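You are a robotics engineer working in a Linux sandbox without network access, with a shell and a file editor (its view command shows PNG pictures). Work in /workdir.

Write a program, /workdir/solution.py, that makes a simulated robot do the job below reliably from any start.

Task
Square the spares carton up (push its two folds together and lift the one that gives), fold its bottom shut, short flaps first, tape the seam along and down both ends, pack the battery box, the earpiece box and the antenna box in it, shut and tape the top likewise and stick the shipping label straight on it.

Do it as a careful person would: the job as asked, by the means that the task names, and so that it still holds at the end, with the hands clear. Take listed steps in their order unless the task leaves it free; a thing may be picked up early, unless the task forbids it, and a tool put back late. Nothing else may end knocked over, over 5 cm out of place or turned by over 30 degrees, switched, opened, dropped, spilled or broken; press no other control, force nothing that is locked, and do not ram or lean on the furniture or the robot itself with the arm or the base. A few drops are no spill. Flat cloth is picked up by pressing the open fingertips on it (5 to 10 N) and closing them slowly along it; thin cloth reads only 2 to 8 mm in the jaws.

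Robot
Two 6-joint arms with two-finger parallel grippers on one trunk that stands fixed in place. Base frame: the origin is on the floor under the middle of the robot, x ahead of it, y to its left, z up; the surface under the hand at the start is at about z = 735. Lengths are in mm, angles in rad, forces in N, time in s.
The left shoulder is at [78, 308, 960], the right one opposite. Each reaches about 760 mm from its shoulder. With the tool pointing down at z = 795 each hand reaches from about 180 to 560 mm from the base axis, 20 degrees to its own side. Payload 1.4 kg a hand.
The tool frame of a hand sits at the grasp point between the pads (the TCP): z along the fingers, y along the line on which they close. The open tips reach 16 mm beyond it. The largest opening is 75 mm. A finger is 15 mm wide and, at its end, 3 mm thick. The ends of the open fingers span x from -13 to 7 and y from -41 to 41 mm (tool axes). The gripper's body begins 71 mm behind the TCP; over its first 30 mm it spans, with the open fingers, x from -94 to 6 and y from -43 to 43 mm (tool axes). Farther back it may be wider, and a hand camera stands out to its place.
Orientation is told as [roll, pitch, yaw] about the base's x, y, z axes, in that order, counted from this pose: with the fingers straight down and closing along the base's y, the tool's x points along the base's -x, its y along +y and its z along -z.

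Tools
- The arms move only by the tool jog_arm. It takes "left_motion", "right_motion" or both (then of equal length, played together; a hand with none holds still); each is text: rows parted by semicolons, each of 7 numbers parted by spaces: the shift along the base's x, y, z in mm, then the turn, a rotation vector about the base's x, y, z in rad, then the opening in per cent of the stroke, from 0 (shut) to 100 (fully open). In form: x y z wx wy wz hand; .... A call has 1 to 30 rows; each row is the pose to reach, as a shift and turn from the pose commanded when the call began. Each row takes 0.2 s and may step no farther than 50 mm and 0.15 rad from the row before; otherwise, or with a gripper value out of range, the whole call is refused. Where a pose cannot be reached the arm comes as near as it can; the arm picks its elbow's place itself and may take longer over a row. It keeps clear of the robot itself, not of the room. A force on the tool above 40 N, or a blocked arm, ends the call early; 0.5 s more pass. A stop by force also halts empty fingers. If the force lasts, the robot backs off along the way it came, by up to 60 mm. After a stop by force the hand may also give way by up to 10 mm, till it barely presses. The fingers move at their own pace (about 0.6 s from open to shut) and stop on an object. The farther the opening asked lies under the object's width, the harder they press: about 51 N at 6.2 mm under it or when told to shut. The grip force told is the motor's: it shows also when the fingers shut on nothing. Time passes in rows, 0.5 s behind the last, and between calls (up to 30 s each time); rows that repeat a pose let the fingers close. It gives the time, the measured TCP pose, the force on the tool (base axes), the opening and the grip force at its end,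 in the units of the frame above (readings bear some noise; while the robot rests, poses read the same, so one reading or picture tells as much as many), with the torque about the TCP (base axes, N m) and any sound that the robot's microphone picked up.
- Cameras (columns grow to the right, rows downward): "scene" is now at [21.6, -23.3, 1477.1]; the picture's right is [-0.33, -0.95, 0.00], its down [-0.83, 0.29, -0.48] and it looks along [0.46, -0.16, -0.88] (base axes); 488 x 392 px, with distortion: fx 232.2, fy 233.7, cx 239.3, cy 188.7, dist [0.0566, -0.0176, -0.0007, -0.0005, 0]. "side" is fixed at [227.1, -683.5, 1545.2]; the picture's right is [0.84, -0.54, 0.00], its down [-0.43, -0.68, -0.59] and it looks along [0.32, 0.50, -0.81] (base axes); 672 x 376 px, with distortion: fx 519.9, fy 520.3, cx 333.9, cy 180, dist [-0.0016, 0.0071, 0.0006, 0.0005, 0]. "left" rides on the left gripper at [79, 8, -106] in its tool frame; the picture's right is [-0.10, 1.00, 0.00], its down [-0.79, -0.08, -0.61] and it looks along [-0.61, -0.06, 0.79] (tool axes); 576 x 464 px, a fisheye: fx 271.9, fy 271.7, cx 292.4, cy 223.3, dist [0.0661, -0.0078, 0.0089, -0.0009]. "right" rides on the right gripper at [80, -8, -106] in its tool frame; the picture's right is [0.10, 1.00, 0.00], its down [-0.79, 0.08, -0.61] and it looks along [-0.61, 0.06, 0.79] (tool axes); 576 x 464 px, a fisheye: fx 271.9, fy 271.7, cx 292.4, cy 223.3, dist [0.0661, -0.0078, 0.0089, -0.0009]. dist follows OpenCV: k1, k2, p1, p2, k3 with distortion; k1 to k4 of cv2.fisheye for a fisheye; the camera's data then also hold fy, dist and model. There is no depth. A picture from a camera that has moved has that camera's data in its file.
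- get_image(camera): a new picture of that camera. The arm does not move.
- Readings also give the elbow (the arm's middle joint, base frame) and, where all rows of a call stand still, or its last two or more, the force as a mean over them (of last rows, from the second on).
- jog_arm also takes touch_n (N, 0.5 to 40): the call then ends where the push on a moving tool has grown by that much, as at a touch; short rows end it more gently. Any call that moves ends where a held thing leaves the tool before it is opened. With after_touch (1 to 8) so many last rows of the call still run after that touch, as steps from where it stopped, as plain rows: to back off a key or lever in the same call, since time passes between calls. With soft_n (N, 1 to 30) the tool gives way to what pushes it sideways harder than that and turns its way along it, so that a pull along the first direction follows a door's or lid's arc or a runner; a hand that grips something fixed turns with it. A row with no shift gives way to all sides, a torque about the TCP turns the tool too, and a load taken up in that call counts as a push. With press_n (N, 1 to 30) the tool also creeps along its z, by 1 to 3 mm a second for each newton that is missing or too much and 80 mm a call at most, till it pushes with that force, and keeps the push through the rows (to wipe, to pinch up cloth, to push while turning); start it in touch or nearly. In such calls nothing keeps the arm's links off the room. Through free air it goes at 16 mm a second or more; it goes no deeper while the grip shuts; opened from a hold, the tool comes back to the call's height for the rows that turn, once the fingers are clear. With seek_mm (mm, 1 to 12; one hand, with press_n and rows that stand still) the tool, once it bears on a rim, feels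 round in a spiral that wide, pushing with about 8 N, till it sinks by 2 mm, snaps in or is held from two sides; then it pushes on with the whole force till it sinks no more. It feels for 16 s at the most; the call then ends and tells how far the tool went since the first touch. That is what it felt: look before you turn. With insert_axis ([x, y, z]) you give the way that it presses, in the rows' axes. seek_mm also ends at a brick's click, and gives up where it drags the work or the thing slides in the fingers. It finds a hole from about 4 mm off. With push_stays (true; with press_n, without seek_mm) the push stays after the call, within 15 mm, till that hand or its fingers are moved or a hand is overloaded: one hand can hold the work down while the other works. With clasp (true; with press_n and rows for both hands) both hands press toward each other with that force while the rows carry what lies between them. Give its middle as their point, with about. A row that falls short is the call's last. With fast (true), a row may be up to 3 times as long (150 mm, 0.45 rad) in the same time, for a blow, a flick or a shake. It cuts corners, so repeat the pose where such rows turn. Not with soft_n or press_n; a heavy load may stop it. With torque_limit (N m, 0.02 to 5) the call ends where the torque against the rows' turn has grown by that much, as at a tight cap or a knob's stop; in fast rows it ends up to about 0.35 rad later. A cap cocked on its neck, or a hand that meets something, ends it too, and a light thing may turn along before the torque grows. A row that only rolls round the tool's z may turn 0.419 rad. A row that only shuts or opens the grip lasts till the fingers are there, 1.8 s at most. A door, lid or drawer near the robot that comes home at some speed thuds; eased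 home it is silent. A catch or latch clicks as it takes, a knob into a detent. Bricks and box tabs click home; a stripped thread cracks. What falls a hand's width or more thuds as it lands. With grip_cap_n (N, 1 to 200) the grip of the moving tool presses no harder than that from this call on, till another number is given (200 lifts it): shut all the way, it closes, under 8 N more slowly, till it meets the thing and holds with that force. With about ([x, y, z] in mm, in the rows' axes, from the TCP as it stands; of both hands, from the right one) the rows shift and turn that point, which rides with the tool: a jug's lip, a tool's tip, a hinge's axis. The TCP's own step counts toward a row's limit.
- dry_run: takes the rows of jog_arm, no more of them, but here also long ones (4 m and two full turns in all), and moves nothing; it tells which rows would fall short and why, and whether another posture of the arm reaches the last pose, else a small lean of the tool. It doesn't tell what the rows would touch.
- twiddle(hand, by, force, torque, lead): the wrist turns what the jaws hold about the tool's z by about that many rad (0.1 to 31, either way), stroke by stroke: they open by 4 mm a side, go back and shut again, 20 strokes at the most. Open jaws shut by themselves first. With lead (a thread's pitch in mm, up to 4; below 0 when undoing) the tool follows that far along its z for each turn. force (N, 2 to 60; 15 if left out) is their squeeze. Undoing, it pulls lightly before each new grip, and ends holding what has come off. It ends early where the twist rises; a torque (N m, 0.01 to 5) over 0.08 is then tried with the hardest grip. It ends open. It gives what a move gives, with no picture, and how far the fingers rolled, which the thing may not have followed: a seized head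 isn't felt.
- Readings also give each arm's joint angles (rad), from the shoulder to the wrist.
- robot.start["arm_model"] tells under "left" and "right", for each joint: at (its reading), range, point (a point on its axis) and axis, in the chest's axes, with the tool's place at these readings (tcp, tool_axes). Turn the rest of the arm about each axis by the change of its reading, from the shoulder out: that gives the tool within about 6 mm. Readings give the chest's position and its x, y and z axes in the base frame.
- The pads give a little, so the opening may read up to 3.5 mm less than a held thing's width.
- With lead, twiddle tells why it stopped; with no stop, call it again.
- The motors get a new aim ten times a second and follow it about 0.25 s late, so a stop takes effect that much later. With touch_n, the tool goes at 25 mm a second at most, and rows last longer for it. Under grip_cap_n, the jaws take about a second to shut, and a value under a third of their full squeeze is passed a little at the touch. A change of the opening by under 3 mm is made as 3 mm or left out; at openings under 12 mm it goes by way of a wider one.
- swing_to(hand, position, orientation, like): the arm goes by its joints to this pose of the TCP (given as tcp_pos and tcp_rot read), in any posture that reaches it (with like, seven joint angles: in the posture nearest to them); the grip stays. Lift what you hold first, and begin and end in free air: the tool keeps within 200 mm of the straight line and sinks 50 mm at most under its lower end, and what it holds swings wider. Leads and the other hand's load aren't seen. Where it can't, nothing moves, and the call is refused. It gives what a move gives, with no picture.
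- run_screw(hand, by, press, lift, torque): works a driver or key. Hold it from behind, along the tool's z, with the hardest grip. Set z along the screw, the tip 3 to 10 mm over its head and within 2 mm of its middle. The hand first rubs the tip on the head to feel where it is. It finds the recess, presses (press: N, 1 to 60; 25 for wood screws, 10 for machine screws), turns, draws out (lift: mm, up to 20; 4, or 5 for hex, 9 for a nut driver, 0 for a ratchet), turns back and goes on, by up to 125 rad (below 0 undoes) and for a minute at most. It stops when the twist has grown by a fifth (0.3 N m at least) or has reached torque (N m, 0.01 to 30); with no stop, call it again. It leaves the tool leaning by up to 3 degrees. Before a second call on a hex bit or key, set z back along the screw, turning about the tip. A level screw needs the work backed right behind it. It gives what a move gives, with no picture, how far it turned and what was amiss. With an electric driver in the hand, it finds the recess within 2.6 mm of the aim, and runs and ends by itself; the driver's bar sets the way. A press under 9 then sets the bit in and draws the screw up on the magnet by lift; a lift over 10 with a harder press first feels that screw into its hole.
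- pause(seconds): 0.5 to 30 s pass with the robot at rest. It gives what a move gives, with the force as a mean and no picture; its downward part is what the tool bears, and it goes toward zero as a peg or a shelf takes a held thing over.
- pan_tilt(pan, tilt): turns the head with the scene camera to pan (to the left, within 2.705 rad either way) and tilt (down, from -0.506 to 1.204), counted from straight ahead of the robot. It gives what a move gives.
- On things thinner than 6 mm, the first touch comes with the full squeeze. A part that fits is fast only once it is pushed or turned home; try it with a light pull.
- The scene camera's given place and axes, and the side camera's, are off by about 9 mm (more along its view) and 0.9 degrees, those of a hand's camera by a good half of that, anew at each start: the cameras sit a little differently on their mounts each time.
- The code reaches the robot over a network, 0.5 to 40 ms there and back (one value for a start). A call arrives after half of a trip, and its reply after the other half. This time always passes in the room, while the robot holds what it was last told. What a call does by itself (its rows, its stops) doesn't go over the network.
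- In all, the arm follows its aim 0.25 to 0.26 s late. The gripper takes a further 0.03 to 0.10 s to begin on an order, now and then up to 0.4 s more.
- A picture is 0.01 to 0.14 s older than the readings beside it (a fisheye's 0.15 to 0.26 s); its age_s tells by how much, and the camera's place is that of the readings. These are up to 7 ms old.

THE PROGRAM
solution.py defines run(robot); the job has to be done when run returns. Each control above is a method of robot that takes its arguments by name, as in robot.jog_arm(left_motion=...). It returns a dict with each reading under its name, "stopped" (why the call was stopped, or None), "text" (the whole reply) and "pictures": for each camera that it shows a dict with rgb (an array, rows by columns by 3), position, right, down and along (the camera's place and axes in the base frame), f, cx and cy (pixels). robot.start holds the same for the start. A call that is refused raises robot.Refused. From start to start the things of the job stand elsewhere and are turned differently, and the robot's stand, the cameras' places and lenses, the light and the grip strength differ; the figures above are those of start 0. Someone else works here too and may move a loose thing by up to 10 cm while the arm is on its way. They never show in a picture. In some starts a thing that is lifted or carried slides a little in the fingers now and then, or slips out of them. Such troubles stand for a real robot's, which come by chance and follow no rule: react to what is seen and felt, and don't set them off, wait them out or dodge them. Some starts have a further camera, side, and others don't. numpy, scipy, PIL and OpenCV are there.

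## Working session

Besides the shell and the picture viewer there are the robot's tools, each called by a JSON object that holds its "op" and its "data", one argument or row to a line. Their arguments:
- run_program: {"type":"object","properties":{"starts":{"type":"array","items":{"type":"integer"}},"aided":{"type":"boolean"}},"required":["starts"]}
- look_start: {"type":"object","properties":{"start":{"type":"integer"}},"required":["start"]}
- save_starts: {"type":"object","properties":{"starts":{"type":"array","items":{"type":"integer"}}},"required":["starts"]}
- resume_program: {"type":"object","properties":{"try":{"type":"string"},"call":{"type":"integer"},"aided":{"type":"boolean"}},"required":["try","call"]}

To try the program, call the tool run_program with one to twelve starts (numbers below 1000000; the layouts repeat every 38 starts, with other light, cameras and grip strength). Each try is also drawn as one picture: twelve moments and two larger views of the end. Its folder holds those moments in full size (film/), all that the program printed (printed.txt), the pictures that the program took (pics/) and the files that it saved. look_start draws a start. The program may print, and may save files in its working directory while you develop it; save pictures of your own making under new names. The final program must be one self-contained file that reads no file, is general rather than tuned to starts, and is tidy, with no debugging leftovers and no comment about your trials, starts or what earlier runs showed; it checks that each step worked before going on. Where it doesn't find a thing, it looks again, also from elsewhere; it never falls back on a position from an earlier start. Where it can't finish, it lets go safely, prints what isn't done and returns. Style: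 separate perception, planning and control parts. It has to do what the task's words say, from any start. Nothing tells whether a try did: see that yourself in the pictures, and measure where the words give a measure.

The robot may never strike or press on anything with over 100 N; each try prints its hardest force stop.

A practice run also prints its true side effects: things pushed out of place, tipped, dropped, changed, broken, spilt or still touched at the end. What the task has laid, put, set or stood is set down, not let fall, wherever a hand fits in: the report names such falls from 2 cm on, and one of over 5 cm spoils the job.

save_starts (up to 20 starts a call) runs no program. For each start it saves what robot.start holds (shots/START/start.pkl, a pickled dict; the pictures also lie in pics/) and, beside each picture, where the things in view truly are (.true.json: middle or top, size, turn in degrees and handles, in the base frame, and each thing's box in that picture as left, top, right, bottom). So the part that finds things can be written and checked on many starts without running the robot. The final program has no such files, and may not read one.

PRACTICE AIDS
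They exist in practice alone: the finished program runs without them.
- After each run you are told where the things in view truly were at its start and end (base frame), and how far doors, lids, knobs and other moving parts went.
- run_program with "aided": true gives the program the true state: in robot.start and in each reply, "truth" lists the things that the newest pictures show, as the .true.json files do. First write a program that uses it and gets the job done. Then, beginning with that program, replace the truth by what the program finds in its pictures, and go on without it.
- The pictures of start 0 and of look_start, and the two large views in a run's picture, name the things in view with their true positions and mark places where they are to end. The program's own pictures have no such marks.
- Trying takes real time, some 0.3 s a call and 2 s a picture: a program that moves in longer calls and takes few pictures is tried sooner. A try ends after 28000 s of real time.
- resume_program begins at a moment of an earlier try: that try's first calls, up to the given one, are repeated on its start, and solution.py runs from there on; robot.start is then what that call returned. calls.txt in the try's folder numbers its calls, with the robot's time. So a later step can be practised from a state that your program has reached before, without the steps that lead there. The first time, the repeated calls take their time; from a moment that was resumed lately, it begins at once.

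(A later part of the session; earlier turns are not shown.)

```bash
cd /workdir && cp -r src tmp/src_103 && wc -l src/* && sed -n 1,420p src/job.py
```

```text
   219 src/control.py
    93 src/eyes.py
   262 src/geometry.py
   760 src/job.py
   520 src/perception.py
   806 src/planning.py
   252 src/things.py
  2912 total
from eyes import *

# ======================================================================================================================
# The steps of the job
# ======================================================================================================================

FINGERTIPS = Load(TIP * EZ)
BOX_SQUEEZE = 22.0


def succeeds(action):
    try:
        action()
    except Failed as trouble:
        print(f'Trouble: {trouble}.')
        return False
    return True


class Job:
    """Each step looks first, and returns True if it finds its work done; else it does the next part of that work."""

    def __init__(self, robot):
        self.arms = Arms(robot)
        self.eyes = Eyes(robot, self.arms)
        self.things = self.arms.things
        self.layout = self.grip = self.grasp = self.gun_spot = self.carried = None
        self.unfolded, self.overfolded, self.packed, self.unchecked, self.tapings = set(), [], set(), False, 0

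    def plan(self):
        """What is to be done, the step that does it, and how many turns it may take."""
        return [('look the table over', self.survey, 4),
                ('move the tape gun aside', lambda: self.move_gun(self.layout.aside), 8),
                ('square the carton up', self.square_up, 18),
                ('stand the carton on end', self.stand_up, 7),
                ('fold the bottom shut', self.fold_shut, 18),
                ('tape the bottom', self.tape, 14),
                ('turn the carton over', self.turn_over, 10),
                ('pack the boxes', self.pack, 20),
                ('fold the top shut', self.fold_shut, 18),
                ('tape the top', self.tape, 14),
                ('stick the label on', self.label, 6),
                ('put the tape gun back', lambda: self.move_gun(self.layout.back), 8)]

    def repeat(self, step, turns):
        for _ in range(turns):
            try:
                if step():
                    return True
            except Failed as trouble:
                print(f'Trouble: {trouble}.')
                self.let_go()
        return False

    def let_go(self):
        """Frees both hands. What fails is tried once more after the rest."""
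        parts = [self.arms.relax, partial(self.free, 'left'), partial(self.free, 'right')]
        for part in [part for part in parts if not succeeds(part)]:
            succeeds(part)

    def free(self, hand):
        """A hand opens only once it has set down what it carries."""
        {'left': self.put_box_back, 'right': self.put_gun_back}[hand]()
        if not self.arms.at_rest(hand):
            self.arms.release(hand)
            self.arms.draw_back(hand)
            self.arms.rest([hand])

    def stand_clear(self):
        self.arms.rest()
        return True

    @property
    def carton(self):
        return self.things['carton']

    @property
    def table(self):
        return self.things['table']

    # Looking ----------------------------------------------------------------------------------------------------------

    def survey(self):
        if 'scene' not in self.eyes.mounts:
            self.eyes.calibrate_head()
        table = self.eyes.find('table', find_table)
        leaflet = self.eyes.search(lambda picture: find_leaflet(picture, table))
        if leaflet:
            self.things['leaflet'] = leaflet
        self.see_feeder()
        for hand in HANDS:
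            if hand not in self.eyes.mounts:
                self.eyes.calibrate_arm(hand, self.see_flat)
        fixed = self.arms.obstacles('table', 'gun', 'carton', *BOX_SIZES)
        self.layout = Layout(table, fixed, self.see_gun(), self.see_flat())
        self.see_boxes()
        return True

    def see_feeder(self):
        guess = Feeder(self.table.x + 350, self.table.y - 170, 0)
        return self.eyes.find('feeder', lambda picture: find_feeder(picture, guess, 200, self.table))

    def see_gun(self):
        guess = Gun(self.table.x + 210, self.table.y - 820, 0)
        return self.eyes.find('gun', lambda picture: find_gun(picture, guess, 200, range(-48, 97, 8), self.table))

    def see_flat(self):
        guess = Tube(self.table.x + 190, self.table.y - 430, -90)
        return self.eyes.find('carton', lambda picture: find_flat(picture, guess, 200, range(-180, 0, 6), self.table))

    def see_box(self, name):
        """A box as the head sees it; failing that, as behind the carton, the left hand looks down on it."""
        def finder(picture):
            box = find_box(picture, Box(self.table.x + 190, self.table.y - 190, 0, name), 300, self.table)
            return box if box and not is_hidden(picture, box, self.carton) else None

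        box, last = self.eyes.search(finder), self.things.get(name)
        if last and not box:
            outward = unit(EZ + 0.3 * unit(np.r_[last.xy - self.carton.xy, 0]))
            box = find_box(self.eyes.look_at('left', last.origin, outward, 330), last, 150, self.table)
        return self.eyes.note(name, box)

    def see_boxes(self):
        return [self.see_box(name) for name in BOX_SIZES if name not in self.packed]

    def see_carton(self, *guesses, turn=20):
        """The carton in the likeliest of these states, each given with its doubts."""
        return self.eyes.find('carton', lambda picture: find_likeliest(picture, guesses, turn, self.table))

    def see_lying(self):
        tube = self.carton
        return self.see_carton(*[(replace(tube, angle=angle), {'angle': np.maximum(angle + vec(-10, 0, 10), 2)})
                                 for angle in ((2, 30, 60, 90) if tube.angle > 10 else (2,))])

    def see_standing(self):
        doubts = {side: range(-15, 106, 10) for side in self.unfolded}
        self.unfolded = set()
        return self.see_carton((self.carton, doubts))

    # Moving things on the table ---------------------------------------------------------------------------------------

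    def drag(self, ways, name, force):
        """The hands bear on a thing with their fingertips and take it along."""
        def aims(stations, down, onward=0.0):
            return {hand: [way.aim(i, 0, onward * unit(way.tip(i) - way.tip(i - 1) + 1e-6) - down * EZ) for i in stations]
                    for hand, way in ways.items()}

        for hand, way in ways.items():
            self.arms.loads[hand] = FINGERTIPS
            self.arms.travel(hand, workable(way, f'drag the {name}').aim(0, 0))
        self.eyes.confirm(name, hand if len(ways) == 1 else None)
        last = len(way.p) - 1
        self.arms.go(step=8, **aims([1], 0))
        self.arms.go(rise=2.5, **aims([1, 1], force))
        level = self.arms.point(hand)[2]
        for i in range(2, last):
            self.arms.go(step=10, turn=0.05, **aims([i], force, 0.45 * force + 0.2))
            if self.arms.point(hand)[2] < level - 15:
                raise Failed(f'the fingertips slipped off the {name}')
        self.arms.go(step=15, **aims([last - 1, last], 0))
        self.arms.loads.update(dict.fromkeys(ways, Load()))

    def drag_carton(self, spot):
        self.drag(shut_dragging_ways(self.carton, spot, self.arms.obstacles('carton')), 'carton', 5)
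        self.things['carton'] = self.carton.put(spot)

    def park_box(self, keep_out):
        """Slides one box out of the way or into reach; False if none needs it."""
        boxes = self.see_boxes()
        moves = parking_moves(boxes, keep_out, self.arms.obstacles('table', *BOX_SIZES), self.layout)
        if moves:
            self.slide_box(*moves[0])
        return bool(moves)

    def slide_box(self, box, goal):
        """By its sides or, where the fingers have no room there, by its top."""
        obstacles = self.arms.around('left', box.name)
        way = sliding_way(box, goal, obstacles)
        if way.score > 0.1:
            self.grip_box(box, way)
            self.arms.go(step=12, left=[way.aim(i) for i in CARRYING])
            self.arms.go(step=15, cap=200, left=[Aim(grip=(box.size[1] + 14) / STROKE)] * 3 + [way.aim(-1)])
        else:
            self.drag({'left': box_dragging_way(box, goal, obstacles)}, box.name, 4)
        self.things[box.name] = goal

    def grip_box(self, box, way):
        opening = opening_for(box, self.arms.obstacles(box.name))
        self.arms.travel('left', workable(way, f'take the {box.name}').aim(0, opening))
        self.eyes.confirm(box.name, 'left')
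        self.arms.go(step=12, left=way.aim(1))
        self.arms.jaws('left', *[0] * 10, cap=BOX_SQUEEZE)
        self.check_box(box, 10)

    def check_box(self, box, slack=4):
        if np.abs(self.arms.width('left') + 1 - box.size[1:]).min() > slack:
            raise Failed(f'the {box.name} is not between the fingers')

    def pinch(self, way):
        """The left hand comes down over an upright flap and shuts on it."""
        self.arms.travel('left', way.aim(0, 60))
        self.arms.go(step=15, left=way.aim(1))
        self.arms.jaws('left', 30, 10, 0, 0, 0, cap=200)
        self.check_pinch()

    def check_pinch(self):
        if not 1 < self.arms.width('left') < 7:
            raise Failed('the flap is not between the fingers')

    def unpinch(self):
        self.arms.go(left=[Aim(push=ZERO)] + [Aim(grip=grip) for grip in (15, 30, 45, 60)])
        aim = self.arms.aims['left']
        self.arms.go(step=15, left=Aim(aim.p - 45 * aim.R[:, 2] + 15 * EZ))

    def tow(self, spot):
        way = workable(towing_way(self.carton, spot, self.arms.around('left', 'carton')), 'tow the carton')
        self.pinch(way)
        self.things['carton'] = self.carton.put(spot)
        self.arms.go(step=10, turn=0.04, left=[way.aim(i, push=0.8 * EZ) for i in CARRYING])
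        self.unpinch()

    # The tape gun -----------------------------------------------------------------------------------------------------

    def take_gun(self, way):
        gun = self.things['gun']
        self.arms.travel('right', workable(way, 'take the tape gun').aim(0, 60))
        self.eyes.confirm('gun', 'right')
        self.arms.go(step=15, right=way.aim(1))
        self.arms.go(cap=200, right=[Aim(grip=grip) for grip in (40, 30, 0, 0, 0)])
        self.check_gun()
        self.grip, self.grasp, self.gun_spot = gun.local(way.p[1]), gun.R.T @ way.R[1], self.things.pop('gun')
        self.arms.loads['right'] = Load((Gun.ROLLER - self.grip) @ self.grasp, (Gun.BALANCE - self.grip) @ self.grasp,
                                        Gun.WEIGHT, gun_balls(self.grasp, self.grip))
        self.arms.go(step=10, right=Aim(way.p[1] + 25 * EZ))
        self.check_gun()

    def check_gun(self):
        if not 17 < self.arms.width('right') < 27:
            raise Failed("the tape gun's handle is not between the fingers")

    def put_gun(self, spot):
        p, R = spot.world(self.grip), spot.R @ self.grasp
        self.arms.go(turn=0.08, right=Aim(p + 25 * EZ, R))
        self.arms.go(step=8, right=Aim(p))
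        self.arms.loads['right'], self.things['gun'], self.grasp = Load(), spot, None
        self.arms.go(right=[Aim(), Aim(), Aim(grip=30), Aim(grip=45), Aim(grip=60), Aim(), Aim(p + 55 * EZ)])

    def put_gun_back(self):
        if self.grasp is not None and self.arms.width('right') < 10:
            self.grasp = None
        if self.grasp is not None:
            spot = self.gun_spot
            self.arms.go(right=[Aim(push=ZERO), Aim(self.arms.aims['right'].p + 20 * EZ)])
            self.arms.travel('right', Aim(spot.world(self.grip) + 55 * EZ, spot.R @ self.grasp))
            self.put_gun(spot)

    def move_gun(self, spot, leeway=18):
        gun, obstacles = self.see_gun(), self.arms.around('right', 'gun')
        if gun.near(spot, leeway, leeway / 2):
            return True
        way = gun_moving_way(gun, spot, obstacles)
        if way.score < 0.1 and gun.yaw > -10 and gun_moving_way(gun, gun, obstacles).score < 0.1:
            return self.drag({'right': gun_nudging_way(gun, obstacles)}, 'gun', 0)
        self.take_gun(way)
        self.put_gun(spot)

    # Squaring the carton up -------------------------------------------------------------------------------------------

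    def square_up(self):
        tube = self.see_lying()
        if tube.angle > 84:
            return True
        if tube.angle < 10:
            if self.park_box(self.layout.keep_out(tube)):
                return False
            if not self.layout.suits(tube):
                stop = self.layout.next_stop(tube)
                self.drag(flat_dragging_ways(tube, stop, self.arms.obstacles('carton')), 'carton', 5)
                self.things['carton'] = tube.put(stop)
                return False
        line, score = squaring_line(tube, self.arms.obstacles('carton'))
        if score < -0.15:
            raise Failed('the hands have no room to square the carton up')
        self.raise_wall(line)
        self.overfold(line)

    def raise_wall(self, tube):
        """Pushes the two folds together and lifts the one that gives."""
        arms, rows = self.arms, [row for row in RAISING if row[0] > min(tube.angle, 85) - 4]
        angle, force, lag, lean = rows[0]
        arms.travel('left', backing_aim(tube, 25, 60))
        arms.travel('right', raising_aim(tube, angle, 25, lag - 60, lean))
        self.eyes.confirm('carton')
        self.things['carton'] = replace(self.carton, angle=92)
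        for out, push, down in ((18, 0, 3), (2, 3, 3), (2, 0.3 * force, 6), (2, 0.6 * force, 7)):
            arms.go(step=8, rise=2, left=backing_aim(tube, out, 0, push=push * tube.a - down * EZ),
                    right=raising_aim(tube, angle, out, lag + 3, lean, -push * tube.a - 2 * EZ * (angle < 10)))
            self.check_folds(tube, angle)
        for angle, force, lag, lean in rows:
            arms.go(step=4 if angle < 12 else 10, rise=2.5, left=Aim(push=force * tube.a - (3 + force / 6) * EZ),
                    right=raising_aim(tube, angle, 2 + 0.4 * lag, lag, lean, -force * tube.a))
            self.check_folds(tube, angle)

    def check_folds(self, tube, angle):
        left, right = (tube.local(self.arms.point(hand))[0] for hand in HANDS)
        if right - left < 2 * Tube.HALF_FLOOR + Tube.WALL * cos(angle) - 45:
            raise Failed('a fingertip slipped off its fold')

    def overfold(self, tube):
        """Holds the wall far beyond square for a while, so that it springs back to square."""
        arms = self.arms
        arms.go(turn=0.07, left=backing_aim(tube, 3, 3, 1.5, 2 * tube.a - 3 * EZ))
        arms.go(step=10, right=[overfolding_aim(tube, angle, 2) for angle in (100, 110, 118)] + [overfolding_aim(tube, 120, 1, 3)])
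        arms.pause(20)
        p = arms.aims['left'].p
        arms.go(step=15, left=[Aim(push=ZERO), Aim(p - 40 * tube.a + 30 * EZ), Aim(p - 120 * tube.a + 200 * EZ)])
        arms.go(step=10, right=overfolding_aim(tube, 137, 1, 3))
        arms.pause(25)
        arms.go(step=10, right=[overfolding_aim(tube, angle) for angle in range(130, 60, -10)])
        arms.go(right=Aim(arms.aims['right'].p + 30 * tube.a + 50 * EZ))

    def stand_up(self):
        """Pinches the upper bottom flap, and stands the carton on its top flaps."""
        arms, spot = self.arms, self.layout.standing
        if isinstance(self.carton, Tube):
            self.see_lying()
        else:
            self.see_carton((self.carton, {}), (self.layout.flat.toward(spot, 0.5), {'angle': (80, 90, 100)}), turn=30)
        if isinstance(self.carton, Carton):
            return True
        tube, obstacles = self.carton, self.arms.around('left', 'carton')
        spot = choose(around(spot, (-20, 0, 20), range(-60, 31, 30), (-15, 0, 10)), lambda carton: (
            room([carton], arms.obstacles('carton', 'table')) / 20, tipping_way(tube, carton, obstacles).score + 0.3))
        way = tipping_way(tube, spot, obstacles)
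        if way.score <= 0:
            return self.drag({'right': tube_nudging_way(tube, self.arms.around('right', 'carton'))}, 'carton', 0)
        arms.travel('left', way.aim(0, 70))
        arms.go(step=15, cap=200, left=[way.aim(1)] + [Aim(grip=25)] * 3)
        self.things['carton'] = spot
        arms.go(left=[Aim(*between((way.p[1], way.R[1]), (way.p[2], way.R[2]), share), grip)
                      for share, grip in ((0.25, 18), (0.5, 12), (0.75, 6), (1, 0), (1, 0), (1, 0))])
        self.check_pinch()
        arms.go(step=12, turn=0.05, left=[way.aim(i, push=row[4] * EZ) for i, row in enumerate(TIPPING[1:], 3)])
        arms.go(step=15, left=[Aim(grip=grip, push=ZERO) for grip in (8, 16, 24, 32, 40)] + [way.aim(-1)])

    # Folding flaps ----------------------------------------------------------------------------------------------------

    def fold_shut(self):
        carton = self.see_standing()
        taping_spot = self.layout.taping[carton.rim]
        standing = [side for side in SHORT_FLAPS if not self.lies_flat(side)]
        if standing and carton.back < 30:
            way = short_folding_way(carton, standing[0], self.arms.around('right', 'carton'))
            spot = carton if way.score > 0.2 else self.layout.folding(carton, self.arms.obstacles('carton', 'table'))
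            if way.score > 0 and carton.near(spot, 15, 4):
                self.fold_short_flap(standing[0], way)
            else:
                self.tow(spot)
        elif carton.back < 30 and not carton.near(taping_spot, 20, 5):
            self.tow(taping_spot)
        else:
            return self.fold_long_flaps()

    def lies_flat(self, side):
        """A short flap that springs back too far would jam the long ones, so it is overfolded again if in doubt."""
        times = self.overfolded.count(side)
        return times > 0 and getattr(self.carton, side) > np.interp(times, (1, 2, 3), (87.5, 79, 66))

    def fold_short_flap(self, side, way):
        arms, angle = self.arms, getattr(self.carton, side)
        first = min(1 + np.abs(SHORT_FOLD[1:] - angle).argmin(), ON_TIPS)
        arms.loads['right'] = FINGERTIPS
        arms.travel('right', Aim(way.p[first] + 28 * EZ, way.R[first], 0))
        self.unfolded.add(side)
        if first < ON_TIPS:
            arms.go(step=8, right=[way.aim(i, push=-7 * EZ) for i in range(first, ON_TIPS)])
            tip = way.tip(ON_TIPS) * vec(1, 1, 0) + arms.point('right') * EZ
            if tip[2] > way.tip(ON_TIPS - 1)[2] + 15:
                raise Failed(f'the {side} flap does not give')
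            arms.go(rise=3, right=[tip_aim(tip, way.R[i], push=-2.5 * EZ) for i in (ON_TIPS - 1, ON_TIPS)])
        self.overfold_flap(side, way)
        arms.go(right=[way.aim(i, push=ZERO) for i in range(len(SHORT_FOLD) - 2, ON_TIPS - 4, -1)])
        self.things['carton'] = replace(self.carton, **{side: 88})

    def overfold_flap(self, side, way):
        """Holds a short flap far beyond flat for a while, so that it springs back to flat."""
        arms, down = self.arms, np.interp(SHORT_FOLD, (100, 145), (3, 6.5))
        for i in (ON_TIPS + 1, ON_TIPS + 2):
            for force in range(3, 17, 3):
                arms.go(step=8, right=way.aim(i, push=-force * EZ))
                if arms.point('right')[2] < way.tip(i)[2] + 5:
                    break
            else:
                raise Failed(f'the {side} flap is stuck')
        arms.go(step=8, turn=0.06, right=[way.aim(i, push=-down[i] * EZ) for i in range(ON_TIPS + 3, len(down))])
        arms.pause(10)
        self.overfolded.append(side)

    def fold_long_flaps(self):
        standing = [side for side in LONG_FLAPS if getattr(self.carton, side) < 33]
        if standing:
            self.fold_long_flap(standing[0])
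        return not standing

    def fold_long_flap(self, side):
        arms, outward = self.arms, self.carton.crease(side)[1][:, 0]
        way = workable(long_folding_way(self.carton, side, self.arms.around('left', 'carton')), 'fold a long flap')
        down = np.interp(LONG_FOLD, (0, 25, 45, 60, 90), (10, 11, 9, 14, 14))
        inward = np.interp(LONG_FOLD, (0, 10, 20, 45), (0, 3, 3, 0))
        arms.travel('left', way.aim(0, 0))
        self.unfolded.add(side)
        aims = [way.aim(i, 0, -down[i] * EZ - inward[i] * outward) for i in range(len(down))]
        for first, last in ((1, 1), (2, 4), (5, 5), (6, 6), (7, 9)):
            arms.go(step=10, turn=0.07, left=aims[first:last + 1])
            if arms.point('left')[2] > way.tip(last)[2] + (18 if last < 9 else 25):
                self.overfolded = []
                raise Failed(f'the {side} flap does not give')
        if arms.point('left')[2] < self.carton.rim - 15:
            raise Failed(f'the fingertips slipped off the {side} flap')
        arms.pause(6)
```

```bash
cd /workdir && sed -n 420,900p src/job.py
```

```text
        arms.pause(6)
        arms.go(left=[Aim(push=ZERO), Aim(way.p[-1] + 45 * EZ + 5 * outward),
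                      Aim(way.p[-1] + 95 * EZ + 15 * outward, way.R[-3])])
        self.things['carton'], self.unfolded = replace(self.carton, **{side: 52}), set()

    # Taping -----------------------------------------------------------------------------------------------------------

    def tape(self):
        ajar = replace(self.carton, front=52, back=52), {side: (10, 52) for side in self.unfolded}
        carton, spot = self.see_carton(ajar, (self.carton.shut(), {})), self.layout.taping[self.carton.rim]
        self.unfolded = set()
        if carton.front > 80 and self.is_taped():
            self.tapings = 0
            return True
        if not self.fold_long_flaps():
            return False
        if not self.layout.suits_taping(carton):
            return self.drag_carton(spot)
        way = gun_way(self.see_gun(), self.arms.around('right', 'gun'))
        if way.score < 0.15 and not self.move_gun(self.layout.ready, 6):
            return False
        self.take_gun(way)
        self.arms.go(right=Aim(self.arms.aims['right'].p + 60 * EZ))
        self.check_gun()
        self.hold_seam()
        self.tapings += 1
        Taping(self, (7, 0, -7)[self.tapings % 3]).run()
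        self.put_gun_back()

    def is_taped(self):
        """The head sees the seam and the left end; the right hand has to look at the right end."""
        carton, picture, edge = self.carton, self.eyes.picture(), HALF_LONG - 8
        if (taped_share(picture, carton, (-edge, 0, 4), (edge, 0, 4)) < 0.94
                or taped_share(picture, carton, (-HALF_LONG, 0, -6), (-HALF_LONG, 0, -38)) < 0.85):
            return False
        picture = self.eyes.look_at('right', carton.at(HALF_LONG, 0, -25), carton.a, 200, 0.8)
        return taped_share(picture, find_again(picture, carton) or carton, (HALF_LONG, 0, -6), (HALF_LONG, 0, -38)) > 0.85

    def hold_seam(self):
        way = workable(seam_holding_way(self.carton, self.arms.obstacles('carton')), 'hold the long flaps')
        self.arms.travel('left', way.aim(0, 100))
        self.eyes.confirm('carton')
        self.unfolded.update(LONG_FLAPS)
        self.arms.go(step=12, left=[way.aim(1, push=-3 * EZ), way.aim(2, push=-8 * EZ)])
        if self.arms.point('left')[2] > self.carton.rim - 15:
            self.arms.go(left=Aim(push=-22 * EZ))
        if not -15 < self.arms.point('left')[2] - self.carton.rim < 30:
            raise Failed('the long flaps are not held flat')
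        self.things['carton'], self.unfolded = self.carton.shut(), set()

    # Turning the carton over ------------------------------------------------------------------------------------------

    def turn_over(self):
        upright, spot, first = self.layout.packing, self.layout.rolling, 0
        carton = self.see_carton((spot.put(self.carton), {}), turn=25)
        roll = find_roll(self.eyes.picture(), carton)
        if roll == 180:
            self.things['carton'], self.overfolded = upright.put(carton), []
            return True
        if roll == 90:
            first, carton = ON_SIDE, replace(carton, rim=TABLE + 2 * HALF_WIDE - 4)
            spot = Carton(*rolling_blocks(spot, upright)[first].middle[:2], upright.yaw)
            upright = Carton(*carton.world(spot.local(upright.origin))[:2], carton.yaw)
        if carton.near(spot, 22, 8):
            self.roll(rolling_blocks(carton, upright)[first:], [row[4] for row in ROLLING[first:]])
        else:
            self.things['carton'] = carton
            self.drag_carton(spot)
            self.things['carton'] = replace(self.carton, rim=RIM_BOTTOM_UP)

    def roll(self, blocks, downs):
        """Clasps the end walls near an upper edge, and rolls the carton over backward between the fingers."""
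        def aims(stations, force):
            return {hand: [way.aim(i, 0, TOWARD_MIDDLE[hand] * force * blocks[i].R[:, 0] - downs[i] * EZ)
                           for i in stations] for hand, way in ways.items()}

        def apart(i, out, back):
            return {hand: Aim(way.p[i] - TOWARD_MIDDLE[hand] * out * blocks[i].R[:, 0] - back * way.R[i][:, 2],
                              way.R[i], 0, ZERO) for hand, way in ways.items()}

        arms, obstacles = self.arms, self.arms.obstacles('carton')
        ways = {hand: workable(clasping_way(hand, blocks, obstacles), 'turn the carton over') for hand in HANDS}
        for hand, aim in apart(0, 25, 0).items():
            arms.loads[hand] = Load(13 * EZ)
            arms.travel(hand, aim)
        arms.go(step=8, rise=2.5, **{hand: aims([0], 0)[hand] + aims([0], 10)[hand] for hand in HANDS})
        for last in range(1, len(blocks)):
            if min(abs(arms.force(hand) @ blocks[last - 1].R[:, 0]) for hand in HANDS) < 2.5:
                raise Failed('the carton slipped out of the clasp')
            arms.go(step=12, turn=0.05, **aims([last], 10))
        arms.go(**aims([last], 0))
        arms.go(step=15, **apart(last, 12, 35))
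        arms.loads.update(dict.fromkeys(HANDS, Load()))
        self.things['carton'] = self.layout.packing

    # Packing ----------------------------------------------------------------------------------------------------------

    def pack(self):
        if self.unchecked:
            self.look_inside(self.see_standing())
        if len(self.packed) == len(BOX_SIZES):
            return True
        carton, boxes = self.see_standing(), self.see_boxes()
        box, spot = boxes[0], self.layout.filling(carton, boxes)
        if not carton.near(spot, 12, 4):
            return self.tow(spot)
        way = grasping_way(box, self.arms.around('left', box.name))
        if way.score < 0.05 and self.park_box([carton.body()]):
            return False
        self.take_box(box, way)
        self.put_box(box, self.carton)
        self.look_inside(self.carton)

    def take_box(self, box, way):
        """Lifts a box, and takes it over the carton with room for it to swing down in the fingers."""
        arms, (length, width, height) = self.arms, box.size
        self.grip_box(box, way)
        self.check_box(box)
        level = box.world(grid((15 - length / 2, 0, length / 2 - 15), [0], [height / 2]).T)
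        middles = np.r_[level, [way.tip(1) - (length - FROM_END - width / 2) * EZ]]
        arms.loads['left'] = Load(balls=np.c_[(middles - way.p[1]) @ way.R[1], [width / 2 + 3] * 4])
        self.carried, self.unchecked = (self.things.pop(box.name), way), True
        arms.go(step=15, left=way.aim(0))
        self.check_box(box)
        arms.travel('left', packing_aim(self.carton, ENTRY, 0, HOVER))
        self.check_box(box)
        self.eyes.confirm('carton')
        self.things['carton'] = find_again(self.eyes.picture(), self.carton) or self.carton

    def put_box_back(self):
        """Lays a box that is still in the fingers back on the table."""
        arms, (box, way) = self.arms, self.carried or (None, None)
        if box and arms.width('left') > 15:
            if norm(self.carton.local(arms.point('left'))[:2]) < HALF_WIDE:
                arms.go(step=15, left=[packing_aim(self.carton, ENTRY, 0, z, push=ZERO)
                                       for z in np.linspace(max(arms.point('left')[2], 780), HOVER, 4)])
            aims = laying_aims(box, way)
            arms.travel('left', aims[0])
            arms.go(step=10, left=aims + [Aim()] * 2 + [Aim(grip=(box.size[1] + 14) / STROKE)] * 3 + [way.aim(0)])
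            self.things[box.name] = box
        self.carried = None

    def put_box(self, box, carton):
        """Sets a box on the floor and, gripped anew at its end, takes it to its lane, clear of the short flaps."""
        def aims(*stations):
            return [packing_aim(carton, *station) for station in stations]

        def along():
            return carton.local(arms.point('left'))[0]

        arms, side, still = self.arms, BOX_SIDES[box.name], [Aim()] * 2
        loose = [Aim(grip=(arms.width('left') + 10) / STROKE)] * 4
        arms.go(step=15, left=aims((ENTRY, 0, 950), (ENTRY, 0, 880), (ENTRY, 0, 800)))
        for lane in side * INNER_LANE + vec(0, 9, -9):
            arms.go(step=8, left=aims((46, lane, 795, None, ZERO), (46, lane, 760), (46, lane, 753, None, -1.5 * EZ)))
            if arms.point('left')[2] < 768:
                break
        if arms.point('left')[2] > 792:
            raise Failed(f'the {box.name} does not come down flat')
        arms.loads['left'], self.carried, end = Load(), None, along() + FROM_END
        arms.go(step=6, left=loose + aims((end - 7, lane, 756, None, ZERO)) + still + [Aim(grip=0)] * 5)
        near, outer = max(along() - end + max(FAR_END, box.size[0] / 2) - 2, NEAREST), side * OUTER_LANE or lane
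        arms.go(step=6, left=aims((near, lane, 760), (near, outer, 766), (near, outer, 760)) + still + loose)
        arms.go(step=12, cap=200, left=aims((near, outer, 785), (NEAREST, 0, 800)))
        if side > 0:
            arms.go(step=8, left=[Aim(grip=0)] * 3 + aims((NEAREST, 0, 755), (NEAREST - 8, 0, 755)))
            self.spread()
            arms.go(step=12, left=aims((NEAREST, 0, 800)))
        arms.go(step=18, left=aims((ENTRY, 0, 805), (ENTRY, 0, 880), (ENTRY, 0, 965)))

    def spread(self):
        """The fingers push two boxes apart, in steps so short that they stop before they crush them on the walls."""
        for grip in np.arange(24, 75, 4.5):
            self.arms.jaws('left', grip, grip)
            if self.arms.width('left') < grip * STROKE - 0.8:
                break
        self.arms.jaws('left', *[grip - 20] * 3)

    def look_inside(self, carton):
        """Notes which boxes lie in the carton. One that was seen there may be hidden by the next."""
        picture = self.eyes.look_at('left', carton.at(0, 0, -75), EZ, 320)
        self.packed.update(name for name in BOX_SIZES if is_inside(picture, carton, name))
        self.unchecked = False

    # Labelling --------------------------------------------------------------------------------------------------------

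    def label(self):
        carton = self.see_carton((self.carton, {}))
        label = find_label(self.eyes.picture(), carton)
        if label:
            self.press_label(label)
            return True
        feeder = self.see_feeder()
        peeling, laying = labelling_ways(feeder, carton, self.arms.obstacles('feeder', 'carton'))
        arms = self.arms
        arms.travel('left', workable(peeling, 'take the label').aim(0, 30))
        arms.go(step=8, cap=200, left=[peeling.aim(1), peeling.aim(2)] + [Aim(grip=grip) for grip in (15, 8, 0, 0, 0)])
        arms.go(step=8, left=[peeling.aim(i) for i in range(3, len(PEELING))])
        arms.loads['left'] = Load(balls=vec((0, 0, 50, 45), (0, 0, 85, 45)))
        arms.travel('left', workable(laying, 'lay the label').aim(0), step=30, turn=0.1)
        arms.go(step=5, left=[laying.aim(i) for i in range(1, 6)])
        arms.loads['left'] = Load()
        way = self.dab(carton.at(35, LABEL_LANE, 4))
        arms.go(step=4, left=[laying.aim(6, 14)] * 4 + [laying.aim(7), laying.aim(8)])
        arms.go(step=15, right=[Aim(push=ZERO), way.aim(-1)])

    def dab(self, point):
        """The right fingertips come down on a point and press on it."""
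        way = workable(pressing_way('right', point[None], self.arms.around('right', 'carton')), 'press the label')
        self.arms.travel('right', way.aim(0, 0))
        self.arms.go(step=8, right=[way.aim(1), way.aim(1, push=-8 * EZ), Aim()])
        return way

    def press_label(self, label):
        points = label.world(grid((46, 23, 0, -23, -46), [0], [label.z - TABLE]).T)
        way = workable(pressing_way('right', points, self.arms.around('right', 'carton')), 'press the label')
        self.arms.travel('right', way.aim(0, 0))
        for i in range(1, len(points) + 1):
            above = Aim(way.p[i] + 14 * EZ, way.R[i], 0, ZERO)
            self.arms.go(step=10, right=[above, way.aim(i), way.aim(i, push=-8 * EZ), Aim(), Aim(push=ZERO), above])
        self.arms.go(right=way.aim(-1))


class Taping:
    """One run of the gun: up the right end, along the seam and down the left end, where the blade cuts the tape.

    A station is the roller's place along the seam and above the rim, the gun's lean, and its push along a and down.
    The roller cannot be seen on the right end, so runs that follow a miss climb it a little aside.
    """
    WALL, TOP = HALF_LONG + ROLLER_RADIUS, 4 + ROLLER_RADIUS

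    def __init__(self, job, aside):
        self.job, self.arms, self.carton, self.grasp, self.lead = job, job.arms, job.carton, job.grasp, ZERO
        self.aside, self.low = aside, -56 if job.carton.rim == RIM_BOTTOM_UP else -44

    def place(self, along, up, lean, push=0.0, down=0.0):
        """Where the roller is to be read: under a push, the wrist bends aside by more than its motors tell."""
        return vec(along, self.aside * (along > HALF_LONG) - 2.5 - 0.25 * push, up)

    def aim(self, along, up, lean, push=0.0, down=0.0):
        """A carton that has given way to the roller is pushed the less for it."""
        push = min(push + 0.11 * max(-self.job.carton.local(self.carton.origin)[0] - 3, 0), 0) if push < -1 else push
        along, across, up = self.place(along, up, lean, push) + self.lead
        return roller_aim(self.carton, self.grasp, along, up, lean, across, push * self.carton.a - down * EZ)

    def roller(self):
        return self.carton.local(self.arms.point('right', (Gun.ROLLER - Gun.GRIP) @ self.grasp))

    def move(self, *stations, step=8):
        """Goes through stations and tells what was heard. The next move makes up for the roller's drift."""
        self.arms.sounds = ''
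        self.arms.go(step=step, turn=0.05, rise=2.5, right=[self.aim(*station) for station in stations])
        self.job.check_gun()
        free = np.abs(self.arms.aims['right'].push @ self.carton.R) < 2
        self.lead = np.clip(self.lead + 0.6 * free * (self.place(*stations[-1]) - self.roller()), -25, 25)
        return self.arms.sounds

    def sight(self):
        """Finds how far the roller really is to the side of the seam, as the gun sags in the fingers."""
        self.arms.travel('right', self.aim(90, 45, 14))
        self.job.check_gun()
        self.see_seam()
        (p, R), expected, across = self.arms.pose('right'), self.carton.world(self.roller()), self.carton.b
        seen = self.job.eyes.search(lambda picture: find_roller(picture, expected, R @ self.grasp.T), hands=())
        if seen is None:
            raise Failed('the roller was not found')
        seen = expected + (seen - expected) @ across * across
        self.grasp = self.grasp @ Rotation.align_vectors([(expected - p) @ R], [(seen - p) @ R])[0].as_matrix()

    def see_seam(self):
        self.carton = self.carton.put(find_again(self.job.eyes.picture(), self.job.carton.put(self.carton)) or self.carton)

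    def settle(self, *stations):
        """Goes through stations and stays at the last till the roller is on the seam, as the carton may give way."""
        self.move(*stations)
        for _ in range(2):
            self.see_seam()
            if abs((self.place(*stations[-1]) - self.roller())[1]) < 5:
                break
            self.move(stations[-1])
        if norm(self.place(*stations[-1]) - self.roller()) > 45:
            raise Failed('the roller does not bear on the carton')

    def climb(self):
        wall, low = self.WALL, self.low - 4
        self.move((wall + 30, 45, 14), (wall + 25, low, 14), step=20)
        self.move((wall + 16, low, 14))
        self.settle((wall + 3, low, 14), (wall, low + 2, 14, -6.5))
        for up in (-36, -18):
            self.settle((wall, up, 15, -6.5))
        self.move((wall, -14, 16), (wall + 3, 20, 20), (HALF_LONG - 8, 22, 24), (HALF_LONG - 8, self.TOP, 26, 0, 3))
        self.carton = replace(self.carton, rim=self.carton.rim + np.clip(self.roller()[2] - self.TOP, -18, 10))
        self.settle((HALF_LONG - 10, self.TOP, 26, 0, 7))

    def cross(self, *places):
        for along in places:
            self.move((along, self.TOP, np.interp(along, (-100, 50, 115), (42, 35, 26)), -0.5, 7.5))

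    def descend(self):
        wall = -self.WALL
        for along in (-112, -128, -140, -152):
            self.move((along, self.TOP, 42, 0, 6.5))
            if self.roller()[2] < -3:
                break
        self.lead = ZERO
        self.move((wall - 6, -18, 43))
        self.move((wall - 3, -18, 43))
        self.move((wall, -20, 43, 6.5, 1.5))
        self.move((wall, -34, 44, 6.5, 1))
        self.move((wall, self.low + 4, 44, 6.5, 1))
        for lean in range(41, 25, -3):
            if 'snap' in self.move((wall, self.low + 4, lean, 6.5, 1)):
                break
        self.move((wall, self.low + 4, lean), (wall - 25, self.low + 8, 35), step=15)

    def run(self):
        arms, a, b = self.arms, self.carton.a, self.carton.b
        way = workable(side_holding_way(self.carton, arms.obstacles('carton')), 'hold the carton')
        self.sight()
        self.climb()
        self.cross(90, 50)
        p = arms.aims['left'].p
        arms.go(left=[Aim(p - 20 * a, push=ZERO), Aim(p + 25 * EZ - 80 * a + 30 * b)])
        arms.travel('left', Aim(way.p[2] + 60 * EZ + 90 * b - 40 * a, way.R[2], 0))
        self.see_seam()
        self.cross(10, -35, -80)
        arms.go(left=[Aim(way.p[2] + 40 * EZ + 30 * b), way.aim(2), way.aim(2, push=-22 * EZ)])
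        self.descend()
        arms.go(left=[Aim(push=ZERO), Aim(way.p[2] + 30 * EZ + 40 * b)])
        arms.rest(['left'])
        self.move((-self.WALL - 35, 50, 35), step=15)


def run(robot):
    job = Job(robot)
    plan = job.plan()
    while plan and job.repeat(*plan[0][1:]):
        plan.pop(0)
    if plan:
        print('Not done:', '; '.join(what for what, _, _ in plan))
    job.repeat(job.stand_clear, 2)
```

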